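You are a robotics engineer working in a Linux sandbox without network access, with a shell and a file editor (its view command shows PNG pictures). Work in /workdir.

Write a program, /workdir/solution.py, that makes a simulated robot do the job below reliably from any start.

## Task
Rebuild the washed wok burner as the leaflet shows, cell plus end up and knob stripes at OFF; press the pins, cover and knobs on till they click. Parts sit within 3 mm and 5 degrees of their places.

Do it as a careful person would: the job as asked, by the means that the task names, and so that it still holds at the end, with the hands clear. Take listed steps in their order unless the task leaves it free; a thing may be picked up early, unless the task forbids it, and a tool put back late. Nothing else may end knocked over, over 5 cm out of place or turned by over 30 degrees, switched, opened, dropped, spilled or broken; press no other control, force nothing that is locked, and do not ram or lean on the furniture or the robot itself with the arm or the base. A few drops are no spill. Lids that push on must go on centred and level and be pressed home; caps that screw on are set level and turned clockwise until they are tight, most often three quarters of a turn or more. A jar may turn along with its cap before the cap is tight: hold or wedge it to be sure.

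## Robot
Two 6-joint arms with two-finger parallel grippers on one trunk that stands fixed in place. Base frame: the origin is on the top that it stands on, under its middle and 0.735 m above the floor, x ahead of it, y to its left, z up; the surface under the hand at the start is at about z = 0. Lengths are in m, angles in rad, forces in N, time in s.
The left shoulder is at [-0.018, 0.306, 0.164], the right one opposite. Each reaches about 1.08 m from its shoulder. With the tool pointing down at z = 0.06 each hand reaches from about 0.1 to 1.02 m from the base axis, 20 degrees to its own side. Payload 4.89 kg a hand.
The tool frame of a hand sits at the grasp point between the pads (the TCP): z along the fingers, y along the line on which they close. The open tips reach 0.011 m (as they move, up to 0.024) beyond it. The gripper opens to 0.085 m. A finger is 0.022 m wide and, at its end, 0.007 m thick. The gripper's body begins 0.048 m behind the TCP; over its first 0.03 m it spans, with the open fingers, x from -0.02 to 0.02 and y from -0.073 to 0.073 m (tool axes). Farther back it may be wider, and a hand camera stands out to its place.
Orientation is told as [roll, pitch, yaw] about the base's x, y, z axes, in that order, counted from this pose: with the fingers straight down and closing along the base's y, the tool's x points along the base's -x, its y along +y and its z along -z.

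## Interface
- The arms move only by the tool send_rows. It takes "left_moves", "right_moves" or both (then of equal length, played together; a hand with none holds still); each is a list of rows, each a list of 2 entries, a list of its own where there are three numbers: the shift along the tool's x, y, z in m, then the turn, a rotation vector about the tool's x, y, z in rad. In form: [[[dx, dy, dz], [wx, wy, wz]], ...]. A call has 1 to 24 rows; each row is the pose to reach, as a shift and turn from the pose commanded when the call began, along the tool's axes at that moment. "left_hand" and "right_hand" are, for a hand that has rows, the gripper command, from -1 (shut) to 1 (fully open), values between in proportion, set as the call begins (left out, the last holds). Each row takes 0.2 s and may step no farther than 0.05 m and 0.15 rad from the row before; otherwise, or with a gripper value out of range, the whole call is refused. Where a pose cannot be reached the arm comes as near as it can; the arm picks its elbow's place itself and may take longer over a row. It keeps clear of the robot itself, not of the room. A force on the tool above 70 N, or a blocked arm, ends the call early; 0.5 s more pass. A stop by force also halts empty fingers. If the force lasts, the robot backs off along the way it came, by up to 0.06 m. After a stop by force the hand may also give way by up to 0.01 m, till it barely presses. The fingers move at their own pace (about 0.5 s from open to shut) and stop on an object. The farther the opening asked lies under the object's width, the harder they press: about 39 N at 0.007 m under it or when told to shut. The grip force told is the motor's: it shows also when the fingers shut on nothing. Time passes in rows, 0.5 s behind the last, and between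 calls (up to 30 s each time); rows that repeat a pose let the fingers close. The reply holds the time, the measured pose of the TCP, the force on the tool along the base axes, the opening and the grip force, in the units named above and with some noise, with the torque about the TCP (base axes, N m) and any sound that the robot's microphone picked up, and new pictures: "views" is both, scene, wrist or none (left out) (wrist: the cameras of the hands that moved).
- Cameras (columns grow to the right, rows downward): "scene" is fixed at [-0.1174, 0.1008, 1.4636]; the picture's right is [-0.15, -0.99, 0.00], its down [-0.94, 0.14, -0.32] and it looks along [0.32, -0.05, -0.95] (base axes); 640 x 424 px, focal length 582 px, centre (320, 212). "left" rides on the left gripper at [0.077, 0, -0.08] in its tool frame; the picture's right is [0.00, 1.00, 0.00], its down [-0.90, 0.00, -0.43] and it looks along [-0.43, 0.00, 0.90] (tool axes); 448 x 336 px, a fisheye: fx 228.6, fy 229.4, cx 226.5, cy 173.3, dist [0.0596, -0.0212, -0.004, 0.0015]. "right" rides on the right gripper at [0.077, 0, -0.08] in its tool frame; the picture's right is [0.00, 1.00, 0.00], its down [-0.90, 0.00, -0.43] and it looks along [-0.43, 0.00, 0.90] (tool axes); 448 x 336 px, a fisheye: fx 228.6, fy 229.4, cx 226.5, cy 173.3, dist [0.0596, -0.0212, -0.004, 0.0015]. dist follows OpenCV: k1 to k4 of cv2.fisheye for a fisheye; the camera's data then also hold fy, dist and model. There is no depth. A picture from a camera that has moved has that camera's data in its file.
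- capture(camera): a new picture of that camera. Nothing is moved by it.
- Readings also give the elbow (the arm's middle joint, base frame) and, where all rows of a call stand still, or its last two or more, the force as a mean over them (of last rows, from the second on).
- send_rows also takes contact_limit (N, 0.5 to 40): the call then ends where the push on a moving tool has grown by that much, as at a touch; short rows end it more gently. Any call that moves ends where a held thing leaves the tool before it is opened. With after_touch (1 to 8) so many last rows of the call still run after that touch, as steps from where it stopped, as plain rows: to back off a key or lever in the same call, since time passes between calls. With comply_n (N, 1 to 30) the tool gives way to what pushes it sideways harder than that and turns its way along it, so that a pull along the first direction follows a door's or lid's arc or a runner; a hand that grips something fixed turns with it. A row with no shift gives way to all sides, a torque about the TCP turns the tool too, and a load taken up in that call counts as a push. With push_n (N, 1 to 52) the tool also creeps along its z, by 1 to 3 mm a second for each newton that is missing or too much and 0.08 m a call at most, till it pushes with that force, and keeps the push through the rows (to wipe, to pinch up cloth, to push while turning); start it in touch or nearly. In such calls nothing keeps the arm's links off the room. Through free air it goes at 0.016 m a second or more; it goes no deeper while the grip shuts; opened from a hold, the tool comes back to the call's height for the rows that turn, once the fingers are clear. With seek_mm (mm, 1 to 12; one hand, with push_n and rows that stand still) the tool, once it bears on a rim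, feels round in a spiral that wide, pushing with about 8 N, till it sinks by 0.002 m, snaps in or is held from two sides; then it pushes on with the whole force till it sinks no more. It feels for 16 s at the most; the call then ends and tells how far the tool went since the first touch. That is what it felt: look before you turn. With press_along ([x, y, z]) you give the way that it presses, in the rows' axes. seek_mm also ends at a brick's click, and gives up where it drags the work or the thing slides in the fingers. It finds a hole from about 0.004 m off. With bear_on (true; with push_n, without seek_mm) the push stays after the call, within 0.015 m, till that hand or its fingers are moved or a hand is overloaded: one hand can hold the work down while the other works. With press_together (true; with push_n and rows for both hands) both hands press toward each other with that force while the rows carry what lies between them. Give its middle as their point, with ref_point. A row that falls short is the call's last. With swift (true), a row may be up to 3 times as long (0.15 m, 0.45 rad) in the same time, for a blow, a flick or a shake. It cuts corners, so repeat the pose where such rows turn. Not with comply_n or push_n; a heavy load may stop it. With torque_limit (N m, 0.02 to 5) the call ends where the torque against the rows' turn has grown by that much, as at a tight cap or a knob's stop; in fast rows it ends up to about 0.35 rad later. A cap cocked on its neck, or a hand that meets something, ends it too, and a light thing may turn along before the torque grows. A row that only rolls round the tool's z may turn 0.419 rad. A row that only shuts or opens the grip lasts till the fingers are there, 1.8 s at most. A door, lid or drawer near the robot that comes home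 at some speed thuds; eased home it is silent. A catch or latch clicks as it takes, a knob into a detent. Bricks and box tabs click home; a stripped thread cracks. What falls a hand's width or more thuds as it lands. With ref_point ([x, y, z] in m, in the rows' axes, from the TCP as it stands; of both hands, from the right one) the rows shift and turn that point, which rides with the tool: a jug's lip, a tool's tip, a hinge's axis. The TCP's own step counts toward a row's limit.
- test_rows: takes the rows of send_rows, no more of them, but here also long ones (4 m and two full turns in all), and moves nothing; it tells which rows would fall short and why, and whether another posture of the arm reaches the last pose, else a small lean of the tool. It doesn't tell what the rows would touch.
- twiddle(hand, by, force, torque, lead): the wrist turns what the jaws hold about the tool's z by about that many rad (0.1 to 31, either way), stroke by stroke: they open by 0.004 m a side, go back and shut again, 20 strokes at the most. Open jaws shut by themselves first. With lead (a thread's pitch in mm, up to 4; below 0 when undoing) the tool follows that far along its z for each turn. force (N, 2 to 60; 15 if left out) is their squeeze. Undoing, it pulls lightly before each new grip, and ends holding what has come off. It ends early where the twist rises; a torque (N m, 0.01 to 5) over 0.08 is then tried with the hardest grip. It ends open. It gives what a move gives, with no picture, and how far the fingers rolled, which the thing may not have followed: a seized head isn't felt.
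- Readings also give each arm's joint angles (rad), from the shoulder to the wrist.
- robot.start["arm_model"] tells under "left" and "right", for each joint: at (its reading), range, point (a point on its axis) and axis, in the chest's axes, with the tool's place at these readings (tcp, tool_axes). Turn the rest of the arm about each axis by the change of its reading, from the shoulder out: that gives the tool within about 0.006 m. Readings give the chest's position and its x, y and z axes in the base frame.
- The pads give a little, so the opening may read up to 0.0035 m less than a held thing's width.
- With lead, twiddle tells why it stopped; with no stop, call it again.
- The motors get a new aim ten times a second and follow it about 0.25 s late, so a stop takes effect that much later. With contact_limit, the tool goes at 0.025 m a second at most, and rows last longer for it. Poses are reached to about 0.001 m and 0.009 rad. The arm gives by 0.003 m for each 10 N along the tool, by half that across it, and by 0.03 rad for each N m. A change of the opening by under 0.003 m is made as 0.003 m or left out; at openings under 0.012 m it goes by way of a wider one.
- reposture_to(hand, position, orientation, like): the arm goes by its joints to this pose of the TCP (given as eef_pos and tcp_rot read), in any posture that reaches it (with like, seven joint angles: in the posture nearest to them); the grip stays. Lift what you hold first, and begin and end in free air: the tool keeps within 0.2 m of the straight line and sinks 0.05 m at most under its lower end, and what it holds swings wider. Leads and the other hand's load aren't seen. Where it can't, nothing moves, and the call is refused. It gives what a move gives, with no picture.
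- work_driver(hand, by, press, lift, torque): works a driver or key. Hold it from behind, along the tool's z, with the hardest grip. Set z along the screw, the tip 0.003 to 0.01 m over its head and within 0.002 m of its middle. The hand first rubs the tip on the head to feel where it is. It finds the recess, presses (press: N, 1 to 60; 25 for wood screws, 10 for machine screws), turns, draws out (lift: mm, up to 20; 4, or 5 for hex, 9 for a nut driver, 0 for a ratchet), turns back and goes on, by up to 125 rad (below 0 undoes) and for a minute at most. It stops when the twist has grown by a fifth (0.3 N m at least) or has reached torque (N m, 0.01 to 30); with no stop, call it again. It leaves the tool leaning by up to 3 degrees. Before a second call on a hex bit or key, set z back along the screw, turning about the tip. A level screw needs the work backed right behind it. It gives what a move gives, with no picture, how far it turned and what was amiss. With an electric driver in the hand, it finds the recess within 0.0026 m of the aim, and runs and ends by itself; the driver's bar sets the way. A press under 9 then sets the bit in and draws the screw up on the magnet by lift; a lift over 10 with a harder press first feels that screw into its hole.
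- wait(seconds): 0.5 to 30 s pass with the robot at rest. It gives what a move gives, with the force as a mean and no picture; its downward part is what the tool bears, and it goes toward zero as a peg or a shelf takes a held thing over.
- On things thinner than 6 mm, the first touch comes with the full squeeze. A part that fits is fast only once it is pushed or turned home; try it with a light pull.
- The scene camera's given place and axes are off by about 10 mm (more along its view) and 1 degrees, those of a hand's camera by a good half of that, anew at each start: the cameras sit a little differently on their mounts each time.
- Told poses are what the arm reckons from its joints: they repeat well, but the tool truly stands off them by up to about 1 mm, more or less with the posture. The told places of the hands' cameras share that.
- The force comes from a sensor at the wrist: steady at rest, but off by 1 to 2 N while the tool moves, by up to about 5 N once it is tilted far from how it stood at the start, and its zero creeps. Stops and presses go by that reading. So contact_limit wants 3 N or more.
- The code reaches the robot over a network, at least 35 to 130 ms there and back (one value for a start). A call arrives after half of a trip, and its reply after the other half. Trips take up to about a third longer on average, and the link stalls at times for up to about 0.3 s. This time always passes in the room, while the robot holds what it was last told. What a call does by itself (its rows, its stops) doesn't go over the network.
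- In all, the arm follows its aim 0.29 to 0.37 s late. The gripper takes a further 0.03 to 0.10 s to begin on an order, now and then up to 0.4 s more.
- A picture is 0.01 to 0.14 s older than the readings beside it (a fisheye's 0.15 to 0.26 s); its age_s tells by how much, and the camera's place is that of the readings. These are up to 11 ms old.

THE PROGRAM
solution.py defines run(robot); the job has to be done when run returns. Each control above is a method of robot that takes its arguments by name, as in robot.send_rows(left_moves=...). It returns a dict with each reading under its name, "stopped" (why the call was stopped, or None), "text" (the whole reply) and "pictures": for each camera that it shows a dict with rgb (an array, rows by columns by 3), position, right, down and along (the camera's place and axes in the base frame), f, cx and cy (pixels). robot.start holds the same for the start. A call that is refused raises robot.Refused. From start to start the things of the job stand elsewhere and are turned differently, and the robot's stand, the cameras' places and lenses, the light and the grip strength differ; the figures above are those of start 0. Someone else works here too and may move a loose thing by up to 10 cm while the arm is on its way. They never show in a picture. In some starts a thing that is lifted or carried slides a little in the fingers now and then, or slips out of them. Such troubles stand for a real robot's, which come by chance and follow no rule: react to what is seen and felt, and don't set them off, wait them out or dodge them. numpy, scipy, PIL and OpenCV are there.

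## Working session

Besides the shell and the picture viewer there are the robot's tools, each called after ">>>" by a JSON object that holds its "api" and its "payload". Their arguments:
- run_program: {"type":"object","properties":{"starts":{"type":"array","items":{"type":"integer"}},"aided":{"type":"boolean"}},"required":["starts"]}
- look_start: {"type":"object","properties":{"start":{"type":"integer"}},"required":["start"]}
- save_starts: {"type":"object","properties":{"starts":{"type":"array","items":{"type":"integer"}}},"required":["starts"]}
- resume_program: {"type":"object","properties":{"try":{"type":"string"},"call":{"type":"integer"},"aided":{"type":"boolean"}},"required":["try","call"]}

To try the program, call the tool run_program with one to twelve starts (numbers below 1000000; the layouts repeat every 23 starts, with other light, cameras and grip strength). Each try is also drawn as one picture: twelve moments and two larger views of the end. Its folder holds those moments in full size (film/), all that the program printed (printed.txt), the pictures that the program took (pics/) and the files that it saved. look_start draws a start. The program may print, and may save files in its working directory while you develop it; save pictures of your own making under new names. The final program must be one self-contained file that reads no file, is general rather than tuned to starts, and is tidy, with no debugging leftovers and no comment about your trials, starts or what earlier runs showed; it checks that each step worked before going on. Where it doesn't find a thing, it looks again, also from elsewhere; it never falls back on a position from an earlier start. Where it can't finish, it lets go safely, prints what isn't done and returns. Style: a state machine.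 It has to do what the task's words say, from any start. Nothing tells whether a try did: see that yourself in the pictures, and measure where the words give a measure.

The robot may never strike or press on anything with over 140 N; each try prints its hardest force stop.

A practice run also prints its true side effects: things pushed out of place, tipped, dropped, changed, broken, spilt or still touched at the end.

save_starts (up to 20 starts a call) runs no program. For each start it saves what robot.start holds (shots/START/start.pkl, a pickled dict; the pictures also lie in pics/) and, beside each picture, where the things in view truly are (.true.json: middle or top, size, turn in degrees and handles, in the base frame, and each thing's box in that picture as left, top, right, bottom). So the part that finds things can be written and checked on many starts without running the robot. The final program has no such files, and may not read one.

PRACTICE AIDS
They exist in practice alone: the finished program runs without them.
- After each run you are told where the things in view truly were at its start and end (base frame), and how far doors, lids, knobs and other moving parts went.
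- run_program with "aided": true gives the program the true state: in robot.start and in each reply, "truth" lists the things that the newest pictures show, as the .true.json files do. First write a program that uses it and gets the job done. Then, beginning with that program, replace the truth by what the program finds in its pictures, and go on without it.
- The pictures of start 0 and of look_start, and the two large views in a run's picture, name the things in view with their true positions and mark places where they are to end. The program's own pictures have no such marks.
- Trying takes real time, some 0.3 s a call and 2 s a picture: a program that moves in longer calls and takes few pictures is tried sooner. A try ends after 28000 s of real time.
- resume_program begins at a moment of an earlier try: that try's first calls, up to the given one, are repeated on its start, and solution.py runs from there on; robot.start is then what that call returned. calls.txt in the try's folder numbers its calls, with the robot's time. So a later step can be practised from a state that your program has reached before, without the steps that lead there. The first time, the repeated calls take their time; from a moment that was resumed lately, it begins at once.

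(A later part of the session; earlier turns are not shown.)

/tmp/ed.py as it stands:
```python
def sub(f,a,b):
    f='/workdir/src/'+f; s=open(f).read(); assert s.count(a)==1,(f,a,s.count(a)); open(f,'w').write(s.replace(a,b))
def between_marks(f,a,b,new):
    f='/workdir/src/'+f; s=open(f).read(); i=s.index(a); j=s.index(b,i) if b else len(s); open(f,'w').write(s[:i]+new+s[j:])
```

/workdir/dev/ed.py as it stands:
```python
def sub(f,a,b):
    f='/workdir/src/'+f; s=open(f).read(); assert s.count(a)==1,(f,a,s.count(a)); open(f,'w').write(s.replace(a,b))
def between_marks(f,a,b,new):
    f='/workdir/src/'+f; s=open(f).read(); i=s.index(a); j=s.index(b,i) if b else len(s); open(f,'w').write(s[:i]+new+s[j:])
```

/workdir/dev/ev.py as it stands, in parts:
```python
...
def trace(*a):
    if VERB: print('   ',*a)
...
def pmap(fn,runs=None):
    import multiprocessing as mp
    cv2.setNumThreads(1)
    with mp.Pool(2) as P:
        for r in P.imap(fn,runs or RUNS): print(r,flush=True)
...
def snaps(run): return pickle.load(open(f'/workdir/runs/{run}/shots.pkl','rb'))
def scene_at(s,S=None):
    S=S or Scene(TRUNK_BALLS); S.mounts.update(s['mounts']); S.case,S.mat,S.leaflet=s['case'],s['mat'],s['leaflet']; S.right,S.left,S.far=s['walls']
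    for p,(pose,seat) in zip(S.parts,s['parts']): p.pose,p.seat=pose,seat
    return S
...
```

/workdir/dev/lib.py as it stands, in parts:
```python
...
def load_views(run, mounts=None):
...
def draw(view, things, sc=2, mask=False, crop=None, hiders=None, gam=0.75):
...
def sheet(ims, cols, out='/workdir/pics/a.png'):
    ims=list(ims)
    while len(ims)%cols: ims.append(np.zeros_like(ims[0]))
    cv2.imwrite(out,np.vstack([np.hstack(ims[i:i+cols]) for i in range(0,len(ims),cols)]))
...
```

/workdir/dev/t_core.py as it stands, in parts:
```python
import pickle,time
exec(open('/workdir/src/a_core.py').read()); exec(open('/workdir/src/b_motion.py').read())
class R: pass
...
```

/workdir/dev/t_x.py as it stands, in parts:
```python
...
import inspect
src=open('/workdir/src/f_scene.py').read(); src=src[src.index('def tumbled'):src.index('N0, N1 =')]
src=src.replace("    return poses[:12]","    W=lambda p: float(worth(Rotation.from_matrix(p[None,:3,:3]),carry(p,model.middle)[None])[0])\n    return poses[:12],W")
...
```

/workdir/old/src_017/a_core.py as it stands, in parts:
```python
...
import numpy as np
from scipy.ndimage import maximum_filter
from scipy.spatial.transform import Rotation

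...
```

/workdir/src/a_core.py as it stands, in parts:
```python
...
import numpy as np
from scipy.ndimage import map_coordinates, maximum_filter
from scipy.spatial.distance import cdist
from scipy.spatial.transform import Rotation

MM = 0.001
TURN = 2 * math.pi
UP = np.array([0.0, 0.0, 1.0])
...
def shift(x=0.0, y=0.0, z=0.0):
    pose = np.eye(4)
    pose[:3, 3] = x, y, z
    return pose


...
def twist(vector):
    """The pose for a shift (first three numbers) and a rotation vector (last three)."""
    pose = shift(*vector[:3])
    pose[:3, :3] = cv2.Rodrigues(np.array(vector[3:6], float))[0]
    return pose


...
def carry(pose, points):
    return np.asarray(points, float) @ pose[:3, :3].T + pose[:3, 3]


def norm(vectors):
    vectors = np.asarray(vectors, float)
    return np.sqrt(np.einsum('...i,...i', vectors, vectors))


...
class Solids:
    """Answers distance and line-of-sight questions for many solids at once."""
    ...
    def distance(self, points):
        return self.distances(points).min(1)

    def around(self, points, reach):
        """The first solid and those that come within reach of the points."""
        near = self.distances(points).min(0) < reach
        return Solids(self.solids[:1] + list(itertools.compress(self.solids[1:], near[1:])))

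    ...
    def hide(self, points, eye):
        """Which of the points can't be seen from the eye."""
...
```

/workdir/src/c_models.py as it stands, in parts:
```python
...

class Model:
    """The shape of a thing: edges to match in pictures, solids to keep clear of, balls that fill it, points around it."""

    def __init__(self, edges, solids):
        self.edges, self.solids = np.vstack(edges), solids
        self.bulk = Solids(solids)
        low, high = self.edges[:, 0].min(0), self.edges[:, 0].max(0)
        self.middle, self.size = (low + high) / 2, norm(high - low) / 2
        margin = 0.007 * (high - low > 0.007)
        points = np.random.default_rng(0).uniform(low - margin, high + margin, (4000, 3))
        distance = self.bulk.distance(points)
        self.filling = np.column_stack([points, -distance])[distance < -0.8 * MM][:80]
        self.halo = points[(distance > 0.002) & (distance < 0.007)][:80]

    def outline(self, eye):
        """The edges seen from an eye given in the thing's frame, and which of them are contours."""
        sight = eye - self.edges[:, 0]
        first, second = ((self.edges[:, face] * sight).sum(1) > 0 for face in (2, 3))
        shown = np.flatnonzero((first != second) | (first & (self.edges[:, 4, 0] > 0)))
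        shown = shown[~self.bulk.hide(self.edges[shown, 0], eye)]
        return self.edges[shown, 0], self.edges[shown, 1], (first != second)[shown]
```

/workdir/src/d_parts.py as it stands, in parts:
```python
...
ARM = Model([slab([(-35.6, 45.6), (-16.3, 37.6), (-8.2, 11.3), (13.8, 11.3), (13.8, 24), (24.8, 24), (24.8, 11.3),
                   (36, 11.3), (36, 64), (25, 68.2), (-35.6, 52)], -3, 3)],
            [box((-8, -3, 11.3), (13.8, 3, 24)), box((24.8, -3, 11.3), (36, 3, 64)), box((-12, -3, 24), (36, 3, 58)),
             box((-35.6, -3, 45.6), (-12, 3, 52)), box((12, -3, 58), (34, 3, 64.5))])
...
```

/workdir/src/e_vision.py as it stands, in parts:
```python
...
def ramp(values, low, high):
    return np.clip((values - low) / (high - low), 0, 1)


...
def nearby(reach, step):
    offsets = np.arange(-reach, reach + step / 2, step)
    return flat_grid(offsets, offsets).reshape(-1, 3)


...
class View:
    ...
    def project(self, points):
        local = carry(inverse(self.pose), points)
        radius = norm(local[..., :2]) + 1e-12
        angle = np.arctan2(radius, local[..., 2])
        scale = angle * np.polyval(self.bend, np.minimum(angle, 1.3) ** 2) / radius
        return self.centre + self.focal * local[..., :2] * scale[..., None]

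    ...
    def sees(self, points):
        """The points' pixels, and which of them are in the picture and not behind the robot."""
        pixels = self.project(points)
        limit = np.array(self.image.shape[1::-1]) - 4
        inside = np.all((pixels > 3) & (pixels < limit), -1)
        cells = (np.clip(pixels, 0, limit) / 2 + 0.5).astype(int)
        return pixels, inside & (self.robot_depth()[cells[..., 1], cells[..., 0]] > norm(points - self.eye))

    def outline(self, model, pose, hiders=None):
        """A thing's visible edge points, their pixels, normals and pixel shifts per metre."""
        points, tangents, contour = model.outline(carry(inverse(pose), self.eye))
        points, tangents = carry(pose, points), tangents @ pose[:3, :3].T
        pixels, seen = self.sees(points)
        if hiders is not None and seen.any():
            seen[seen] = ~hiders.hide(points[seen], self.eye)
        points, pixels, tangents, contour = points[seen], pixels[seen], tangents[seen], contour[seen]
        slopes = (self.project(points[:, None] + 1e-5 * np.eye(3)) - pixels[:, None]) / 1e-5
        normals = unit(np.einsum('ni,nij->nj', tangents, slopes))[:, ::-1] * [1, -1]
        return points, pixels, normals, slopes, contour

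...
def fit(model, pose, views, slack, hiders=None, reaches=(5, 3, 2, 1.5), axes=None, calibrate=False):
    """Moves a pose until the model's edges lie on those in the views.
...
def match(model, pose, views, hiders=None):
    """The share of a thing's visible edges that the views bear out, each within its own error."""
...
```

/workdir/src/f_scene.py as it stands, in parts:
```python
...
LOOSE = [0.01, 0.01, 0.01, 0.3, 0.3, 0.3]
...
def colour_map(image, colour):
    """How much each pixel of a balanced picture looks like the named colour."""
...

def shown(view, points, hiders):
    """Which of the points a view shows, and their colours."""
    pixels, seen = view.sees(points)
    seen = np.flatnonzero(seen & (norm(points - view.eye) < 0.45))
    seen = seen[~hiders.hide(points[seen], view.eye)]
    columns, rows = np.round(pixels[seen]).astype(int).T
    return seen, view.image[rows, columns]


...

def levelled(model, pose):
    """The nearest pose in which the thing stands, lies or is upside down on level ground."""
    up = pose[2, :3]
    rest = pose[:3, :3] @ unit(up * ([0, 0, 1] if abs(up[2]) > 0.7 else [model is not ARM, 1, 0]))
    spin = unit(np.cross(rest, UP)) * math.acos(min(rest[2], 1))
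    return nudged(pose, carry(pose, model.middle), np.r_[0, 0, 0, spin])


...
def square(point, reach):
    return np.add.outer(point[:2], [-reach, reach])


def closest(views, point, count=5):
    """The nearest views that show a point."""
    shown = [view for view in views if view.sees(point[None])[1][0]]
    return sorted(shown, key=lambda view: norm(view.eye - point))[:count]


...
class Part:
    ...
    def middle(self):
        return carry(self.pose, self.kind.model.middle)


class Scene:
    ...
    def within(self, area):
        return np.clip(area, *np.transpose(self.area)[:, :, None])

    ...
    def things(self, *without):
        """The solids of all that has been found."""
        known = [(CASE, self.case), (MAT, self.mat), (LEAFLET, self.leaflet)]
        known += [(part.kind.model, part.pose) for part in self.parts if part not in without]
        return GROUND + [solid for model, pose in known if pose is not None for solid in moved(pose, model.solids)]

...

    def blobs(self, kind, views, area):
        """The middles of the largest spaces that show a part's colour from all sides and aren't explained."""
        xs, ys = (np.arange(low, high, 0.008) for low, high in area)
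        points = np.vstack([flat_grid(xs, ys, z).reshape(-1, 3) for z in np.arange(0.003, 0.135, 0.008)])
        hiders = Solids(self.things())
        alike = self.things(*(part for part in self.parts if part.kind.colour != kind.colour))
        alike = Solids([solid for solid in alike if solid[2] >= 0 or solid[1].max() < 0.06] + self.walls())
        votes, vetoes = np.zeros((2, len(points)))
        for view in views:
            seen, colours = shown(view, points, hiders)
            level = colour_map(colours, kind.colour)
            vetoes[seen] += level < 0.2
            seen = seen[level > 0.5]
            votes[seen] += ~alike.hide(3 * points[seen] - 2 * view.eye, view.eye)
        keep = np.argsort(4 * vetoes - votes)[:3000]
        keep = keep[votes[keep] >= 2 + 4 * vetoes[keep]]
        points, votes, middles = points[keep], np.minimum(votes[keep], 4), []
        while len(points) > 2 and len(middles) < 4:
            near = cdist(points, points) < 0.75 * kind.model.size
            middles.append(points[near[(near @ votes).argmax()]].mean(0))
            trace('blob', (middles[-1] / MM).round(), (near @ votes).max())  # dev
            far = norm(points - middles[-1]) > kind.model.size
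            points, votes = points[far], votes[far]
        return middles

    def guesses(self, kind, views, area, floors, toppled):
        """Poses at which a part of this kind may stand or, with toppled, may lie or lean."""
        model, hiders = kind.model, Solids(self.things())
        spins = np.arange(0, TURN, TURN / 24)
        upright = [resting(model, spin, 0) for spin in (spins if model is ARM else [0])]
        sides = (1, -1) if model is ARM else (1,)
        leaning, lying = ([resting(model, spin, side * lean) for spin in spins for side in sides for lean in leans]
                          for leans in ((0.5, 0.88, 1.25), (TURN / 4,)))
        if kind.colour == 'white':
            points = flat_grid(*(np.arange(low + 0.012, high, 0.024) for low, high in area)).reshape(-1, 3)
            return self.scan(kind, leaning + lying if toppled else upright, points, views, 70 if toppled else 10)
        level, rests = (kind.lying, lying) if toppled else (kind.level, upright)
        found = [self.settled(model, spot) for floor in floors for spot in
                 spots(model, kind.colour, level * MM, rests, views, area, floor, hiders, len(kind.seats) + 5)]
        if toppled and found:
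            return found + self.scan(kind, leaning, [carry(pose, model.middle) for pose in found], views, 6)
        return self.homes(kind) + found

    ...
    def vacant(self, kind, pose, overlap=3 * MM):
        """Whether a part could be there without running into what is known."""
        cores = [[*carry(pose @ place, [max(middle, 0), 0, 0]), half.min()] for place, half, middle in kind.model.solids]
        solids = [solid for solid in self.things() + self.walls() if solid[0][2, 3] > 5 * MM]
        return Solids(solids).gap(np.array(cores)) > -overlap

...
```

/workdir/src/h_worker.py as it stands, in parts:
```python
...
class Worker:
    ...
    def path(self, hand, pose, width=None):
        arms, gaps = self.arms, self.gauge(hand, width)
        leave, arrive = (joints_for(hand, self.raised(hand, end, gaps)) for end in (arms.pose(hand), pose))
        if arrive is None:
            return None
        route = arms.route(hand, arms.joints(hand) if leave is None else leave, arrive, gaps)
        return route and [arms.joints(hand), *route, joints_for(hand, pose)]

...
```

```bash
cd /workdir; export OMP_NUM_THREADS=1 OPENBLAS_NUM_THREADS=1; python3 - <<'E'
exec(open('/workdir/dev/ed.py').read())
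sub('a_core.py',"from scipy.ndimage import map_coordinates, maximum_filter\n","from scipy.ndimage import maximum_filter\n")
sub('a_core.py',"from scipy.spatial.distance import cdist\n","")
between_marks('c_models.py',"        margin = 0.007","\n    def outline","""        points = np.random.default_rng(0).uniform(low, high, (3000, 3))
        depth = -self.bulk.distance(points)
        self.filling = spaced(np.column_stack([points, depth])[depth > 0.45 * depth.max()], 24)
        self.corners = spaced(self.edges[:, 0], 24)
""")
sub('c_models.py',"solids to keep clear of, balls that fill it, points around it.","solids to keep clear of, and balls inside it.")
sub('c_models.py',"class Model:","""def spaced(points, count):
    \"\"\"So many of the points, as far from each other as may be.\"\"\"
    chosen = [norm(points - points.mean(0)).argmax()]
    while len(chosen) < count:
        chosen.append(norm(points[:, None] - points[chosen]).min(1).argmax())
    return points[chosen]


class Model:""")
between_marks('f_scene.py',"def shown(","def levelled(","""def attitudes(model):
    \"\"\"Turns that cover all the ways in which a thing can lie.\"\"\"
    step = np.clip(0.011 / model.size, 0.13, 0.3)
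    count = int(2 * TURN / step ** 2)
    return Rotation.from_euler('ZYZ', [(2.4 * k, math.acos(1 - (2 * k + 1) / count), spin) for k in range(count)
                                       for spin in np.arange(0, TURN, step if model is ARM else TURN)]).as_matrix()


class Space:
    \"\"\"The space over an area as a grid of cubes, in which a part can be sought however it lies.\"\"\"

    def __init__(self, kind, views, area, solids):
        self.kind, self.model = kind, kind.model
        margin = self.model.size + 2 * CUBE
        axes = [np.arange(low - margin, high + margin, CUBE) for low, high in (*area, (0, 0.125))]
        self.points = np.stack(np.meshgrid(*axes, indexing='ij'), -1).reshape(-1, 3)
        self.shape = [len(axis) for axis in axes]
        self.strides = np.array([self.shape[1] * self.shape[2], self.shape[2], 1])
        self.inner = np.all((self.points > self.points[0] + margin) & (self.points < self.points[-1] - margin), 1)
        self.clearance = np.hstack([solids.around(some[::7], 0.04).distance(some) for some
                                    in np.array_split(self.points, len(self.points) // 4000)])
        votes, vetoes = np.zeros((2, len(self.points)))
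        self.views, self.sights = views, []
        for view in sorted(views, key=lambda view: norm(view.eye - self.points.mean(0))):
            cubes = np.flatnonzero((self.clearance > -CUBE / 2) & (vetoes < 3) & (norm(self.points - view.eye) < 0.42))
            pixels, seen = view.sees(self.points[cubes])
            seen[seen] = ~solids.hide(self.points[cubes[seen]] + CUBE / 2 * UP, view.eye)
            columns, rows = np.round(pixels[seen]).astype(int).T
            level = self.likeness(view)[rows, columns]
            votes[cubes[seen]] += level > 0.5
            vetoes[cubes[seen]] += level < 0.2
        self.likely = self.grown(votes >= 2 + 3 * vetoes, 1)
        self.possible = self.grown((self.clearance > 0) & (votes >= 3 * vetoes), 1)
        self.solids = solids

    def likeness(self, view):
        \"\"\"For each pixel, whether it may show the part: by its colour, or else by an edge nearby.\"\"\"
        if self.kind.colour in ('white', None):
            return cv2.dilate(2 * norm(view.grain), np.ones((11, 11)))
        return cv2.dilate(colour_map(view.image, self.kind.colour), np.ones((3, 3)))

    def grown(self, cubes, steps):
        return maximum_filter(cubes.reshape(self.shape), 2 * steps + 1).ravel()

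    def offsets(self, turn, points):
        return np.round((points[:, :3] - self.model.middle) @ turn.T / CUBE).astype(int) @ self.strides

    def fitting(self, turns):
        \"\"\"The turns and middles with which the part would touch something and lie where it may be.\"\"\"
        model, found = self.model, []
        inside = model.filling[model.filling[:, 2] < self.kind.painted * MM]
        hollow = max(model.bulk.distance(model.middle[None])[0], 0)
        middles = np.flatnonzero(self.inner & self.grown(self.likely, round(hollow / CUBE)) & (self.points[:, 2] > 0))
        for index, turn in enumerate(turns):
            cubes = middles
            for offset in self.offsets(turn, inside):
                cubes = cubes[self.possible[cubes + offset]]
            cubes = cubes[self.likely[cubes[:, None] + self.offsets(turn, inside)].mean(1) > 0.6]
            clearance = self.clearance[cubes[:, None] + self.offsets(turn, model.corners)].min(1)
            found += [(index, cube) for cube in cubes[np.abs(clearance) < 1.2 * CUBE]]
        trace('fitting', len(middles), len(turns), len(found))  # dev
        found = np.random.default_rng(0).permutation(np.reshape(found, (-1, 2)).astype(int))[:MOST]
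        return turns[found[:, 0]], self.points[found[:, 1]]

    def agreement(self, turns, middles, nearest, reach):
        \"\"\"How well the part's contour in each pose runs along edges, give or take some pixels.\"\"\"
        edges = self.model.edges[::2]
        places, angles = edges[:, 0] - self.model.middle, np.arange(8) * TURN / 8
        total, counts = np.zeros(len(turns)), np.full(len(turns), 15.0)
        for view, chosen in zip(self.views, nearest):
            if not chosen.any():
                continue
            field = cv2.dilate(np.maximum(view.grain @ np.float32([np.cos(angles), np.sin(angles)]), 0), np.ones((reach, reach)))
            field = cv2.GaussianBlur(field - 0.7 * field.mean(-1, keepdims=True), (0, 0), reach / 4)
            for some in np.array_split(np.flatnonzero(chosen), chosen.sum() // 2000 + 1):
                eyes = np.einsum('nji,nj->ni', turns[some], view.eye - middles[some])
                first, second = (eyes @ edges[:, face].T > (edges[:, face] * places).sum(1) for face in (2, 3))
                poses, picked = np.nonzero(first != second)
                poses = some[poses]
                points, tangents = (np.einsum('nij,nj->ni', turns[poses], vectors[picked]) for vectors in (places, edges[:, 1]))
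                pixels, seen = view.sees(points + middles[poses])
                along = view.project(points + middles[poses] + MM * tangents) - pixels
                bins = np.round(np.arctan2(along[:, 1], along[:, 0]) * 16 / TURN + 4).astype(int) % 8
                columns, rows = np.round(pixels[seen]).astype(int).T
                total += np.bincount(poses[seen], field[rows, columns, bins[seen]], len(total))
                counts += np.bincount(poses[seen], minlength=len(total))
        return total / counts

    def poses(self, turns, count):
        \"\"\"The poses that agree best with the views, after a climb from the best of all that fit.\"\"\"
        model, random = self.model, np.random.default_rng(0)
        turns, middles = self.fitting(turns)
        places, index = np.unique(middles, axis=0, return_inverse=True)
        distances = np.array([view.remoteness(places, self.solids) for view in self.views])
        nearest = ((distances <= np.sort(distances, 0)[:4][-1]) & (distances < 0.45))[:, index.ravel()]
        best = np.argsort(-self.agreement(turns, middles, nearest, 7))[:N1]
        for size, reach in ((1, 7), (0.7, 5), (0.5, 5), (0.4, 3), (0.3, 3), (0.2, 3)):
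            parents = np.repeat(best, 25)
            steps = random.normal(0, 2.5 * MM * size, (len(parents), 6)) * (np.arange(len(parents)) % 25 > 0)[:, None]
            turns = Rotation.from_rotvec(1.5 * steps[:, 3:] / model.size).as_matrix() @ turns[parents]
            middles, nearest = middles[parents] + steps[:, :3], nearest[:, parents]
            scores = self.agreement(turns, middles, nearest, reach)
            best = scores.reshape(-1, 25).argmax(1) + np.arange(0, len(parents), 25)
        poses, marks = [], np.vstack([np.zeros(3), 0.03 * UP, model.middle + [0.03 * (model is ARM), 0, 0]])
        for index in sorted(best, key=lambda index: -scores[index]):
            pose = twist(np.r_[middles[index], Rotation.from_matrix(turns[index]).as_rotvec()]) @ shift(*-model.middle)
            if len(poses) < count and all(norm(carry(pose, marks) - carry(other, marks)).max() > 0.01 for other in poses):
                poses.append(pose)
        return poses


CUBE, MOST, N1 = 0.005, 400000, 400


""")
between_marks('f_scene.py',"    def blobs(","    def guesses(","")
sub('e_vision.py',"""    def outline(self, model, pose, hiders=None):""","""    def remoteness(self, points, hiders):
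        \"\"\"How far off the points are; farther for those at the picture's border, and very far for hidden ones.\"\"\"
        pixels, seen = self.sees(points)
        seen[seen] = ~hiders.hide(points[seen] + 0.006 * UP, self.eye)
        border = np.minimum(pixels, self.image.shape[1::-1] - pixels).min(-1)
        return np.where(seen, norm(points - self.eye) + 0.15 * ramp(-border, -30, 0), 9)

    def outline(self, model, pose, hiders=None):""")
E
cat > dev/t_hull.py <<'E'
exec(open('/workdir/dev/ev.py').read())
def f(job):
    global trace
    run,a,b,idx,true,reach=job; SS=snaps(run); S=scene_at(SS[a]); V,_=load_views(run,S.mounts); V=V[a-1:b]; log=[]; trace=lambda *a: log.append(a[1:])
    part=S.parts[idx] if isinstance(idx,int) else next(p for p in S.parts if idx in p.kind.name and p.pose is None); k=part.kind; part.pose=None
    H=Solids(S.things()); t0=time.time(); area=S.within(square(np.array(true)+[0.03,-0.04,0],reach)); B=Space(k,V,area,H); t1=time.time()
    P=B.poses(attitudes(k.model),20); t2=time.time()
    out=f'{run} {a}:{b} {k.name} {log} {t1-t0:.1f}s {t2-t1:.1f}s'
    res=[]
    for i,p in enumerate(P):
        m=carry(p,k.model.middle); near=[v for d,v in sorted(((v.remoteness(m[None],H)[0],v) for v in V),key=lambda e:e[0])[:5] if d<1]
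        if len(near)<2: continue
        q=fit(k.model,p,near,LOOSE,H,(6,4,3,2,1.5)); res.append((match(k.model,q,near,H),i,q,norm(m-true)))
    res.sort(key=lambda r:-r[0])
    for sc,i,q,d in res[:1]+[r for r in res[1:] if norm(r[2][:3,3]-res[0][2][:3,3])>0.004][:1]: out+=f'\n    {sc:.2f} rank {i} off {d/MM:.0f} -> {(carry(q,k.model.middle)/MM).round()} up {q[2,:3].round(2)} {S.vacant(k,q)}'
    if res:
        q=res[0][2]; m=carry(q,k.model.middle); cv2.imwrite(f'/tmp/hull_{run}_{a}_{b}.png',np.hstack([draw(v,[(k.model,q)],2,crop=(m,200),hiders=H) for v in (closest(V,m,3)*3)[:3]]))
    return out
jobs=[('017_start119',81,84,'arm',(.423,-.3,.013),.13),('017_start119',102,108,'arm',(.423,-.3,.013),.13),('017_start121',101,107,'arm',(.354,-.107,.015),.13),('017_start121',101,114,'arm',(.354,-.107,.015),.27),
 ('016_start14',107,110,'arm',(.42,-.06,.04),.13),('016_start14',107,120,'arm',(.42,-.06,.04),.13),('016_start20',150,153,'knob',(.263,-.642,.012),.13),('016_start20',150,156,'knob',(.263,-.642,.012),.13),
 ('016_start29',56,67,1,(.527,-.172,.006),.13),('017_start114',32,45,1,(.451,-.313,.019),.13)]
pmap(f,jobs)
sheet([cv2.imread(f'/tmp/hull_{j[0]}_{j[1]}_{j[2]}.png') for j in jobs if os.path.exists(f'/tmp/hull_{j[0]}_{j[1]}_{j[2]}.png')],2)
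E
rm -f /tmp/hull_*; timeout 560 python3 dev/t_hull.py
```

```text
/workdir/src/c_models.py:73: RuntimeWarning: Mean of empty slice.
  chosen = [norm(points - points.mean(0)).argmax()]
numpy/_core/_methods.py:136: RuntimeWarning: invalid value encountered in divide
  ret = um.true_divide(
Traceback (most recent call last):
  File "/workdir/dev/t_hull.py", line 1, in <module>
    exec(open('/workdir/dev/ev.py').read())
    ~~~~^^^^^^^^^^^^^^^^^^^^^^^^^^^^^^^^^^^
  File "<string>", line 1, in <module>
  File "<string>", line 2, in <module>
  File "/workdir/src/d_parts.py", line 75, in <module>
    STRIPE = Model([straight((2, y, 24.4), (16.5, y, 24.4), UP, UP, 0.7) for y in (-1.75, 1.75)], [tube(0, 17, 0, 24)])
  File "/workdir/src/c_models.py", line 89, in __init__
    self.filling = spaced(np.column_stack([points, depth])[depth > 0.45 * depth.max()], 24)
                   ~~~~~~^^^^^^^^^^^^^^^^^^^^^^^^^^^^^^^^^^^^^^^^^^^^^^^^^^^^^^^^^^^^^^^^^^
  File "/workdir/src/c_models.py", line 73, in spaced
    chosen = [norm(points - points.mean(0)).argmax()]
              ~~~~~~~~~~~~~~~~~~~~~~~~~~~~~~~~~~~~^^
ValueError: attempt to get argmax of an empty sequence
```

```bash
cd /workdir; wc -l src/*; cat src/c_models.py
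```

```text
   257 src/a_core.py
   149 src/b_motion.py
    98 src/c_models.py
   120 src/d_parts.py
   210 src/e_vision.py
   571 src/f_scene.py
   210 src/g_plan.py
   147 src/h_worker.py
   379 src/i_job.py
  2141 total


# ---------------------------------------------------------------- edge models (sizes in mm)
# An edge sample is five vectors: its place, its direction, the normals of its two faces and,
# in the fifth, whether it shows when both faces are turned to the eye.

def edge_samples(points, tangents, first, second, sharp):
    vectors = np.broadcast_arrays(np.asarray(points) * MM, tangents, first, second, float(sharp))
    return np.stack(vectors, -2).reshape(-1, 5, 3)


def straight(a, b, first, second, step=4):
    a, b = np.array(a, float), np.array(b, float)
    count = int(np.clip(norm(b - a) / step, 2, 24))
    points = a + (b - a) * ((np.arange(count) + 0.5) / count)[:, None]
    return edge_samples(points, unit(b - a), np.array(first), np.array(second), True)


def turned(profile, x=0, y=0):
    """Edges of a round body; the (radius, height) profile runs with the material on its left."""
    profile = np.array(profile, float)
    steps = np.diff(profile, axis=0)
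    normals = unit(steps[:, ::-1] * [1, -1])

    def around(pairs, angles):
        radius, height = np.reshape(pairs, (-1, 2)).T[:, :, None]
        return np.stack(np.broadcast_arrays(radius * np.cos(angles), radius * np.sin(angles), height), -1)

    edges = []
    for corner, first, second in zip(profile[1:], normals, normals[1:]):
        angles = np.linspace(0, TURN, int(np.clip(corner[0] * 2, 10, 90)), endpoint=False)
        edges.append(edge_samples(around(corner, angles) + [x, y, 0], around((1, 0), angles + TURN / 4),
                                  around(first, angles), around(second, angles), first @ second < 0.8))
    angles = np.linspace(0, TURN, 48, endpoint=False)
    for corner, step, normal in zip(profile, steps, normals):
        if normal[0] > 0.3:
            count = math.ceil(norm(step) / 3.5)
            points = corner + step * ((np.arange(count) + 0.5) / count)[:, None]
            edges.append(edge_samples(around(points, angles) + [x, y, 0], around(unit(step), angles),
                                      around(normal, angles - TURN / 96),
                                      around(normal, angles + TURN / 96), False))
    return np.vstack(edges)


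def slab(outline, near, far):
    """Edges of a plate between two values of y; its (x, z) outline runs anticlockwise."""
    corners = np.insert(np.array(outline, float), 1, 0, axis=1)
    following = np.roll(corners, -1, 0)
    normals = unit((following - corners)[:, ::-1] * [1, 0, -1])
    across = np.array([0.0, 1.0, 0.0])
    edges = []
    for a, b, normal, before in zip(corners, following, normals, np.roll(normals, 1, 0)):
        edges += [straight(a + across * near, b + across * near, normal, -across),
                  straight(a + across * far, b + across * far, normal, across),
                  straight(a + across * near, a + across * far, normal, before)]
    return np.vstack(edges)


def block(low, high):
    (x0, y0, z0), (x1, y1, z1) = low, high
    return slab([(x0, z0), (x1, z0), (x1, z1), (x0, z1)], y0, y1)


def edges_moved(pose, edges):
    result = edges.copy()
    result[:, :4] = edges[:, :4] @ pose[:3, :3].T
    result[:, 0] += pose[:3, 3]
    return result


def spaced(points, count):
    """So many of the points, as far from each other as may be."""
    chosen = [norm(points - points.mean(0)).argmax()]
    while len(chosen) < count:
        chosen.append(norm(points[:, None] - points[chosen]).min(1).argmax())
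    return points[chosen]


class Model:
    """The shape of a thing: edges to match in pictures, solids to keep clear of, and balls inside it."""

    def __init__(self, edges, solids):
        self.edges, self.solids = np.vstack(edges), solids
        self.bulk = Solids(solids)
        low, high = self.edges[:, 0].min(0), self.edges[:, 0].max(0)
        self.middle, self.size = (low + high) / 2, norm(high - low) / 2
        points = np.random.default_rng(0).uniform(low, high, (3000, 3))
        depth = -self.bulk.distance(points)
        self.filling = spaced(np.column_stack([points, depth])[depth > 0.45 * depth.max()], 24)
        self.corners = spaced(self.edges[:, 0], 24)

    def outline(self, eye):
        """The edges seen from an eye given in the thing's frame, and which of them are contours."""
        sight = eye - self.edges[:, 0]
        first, second = ((self.edges[:, face] * sight).sum(1) > 0 for face in (2, 3))
        shown = np.flatnonzero((first != second) | (first & (self.edges[:, 4, 0] > 0)))
        shown = shown[~self.bulk.hide(self.edges[shown, 0], eye)]
        return self.edges[shown, 0], self.edges[shown, 1], (first != second)[shown]
```

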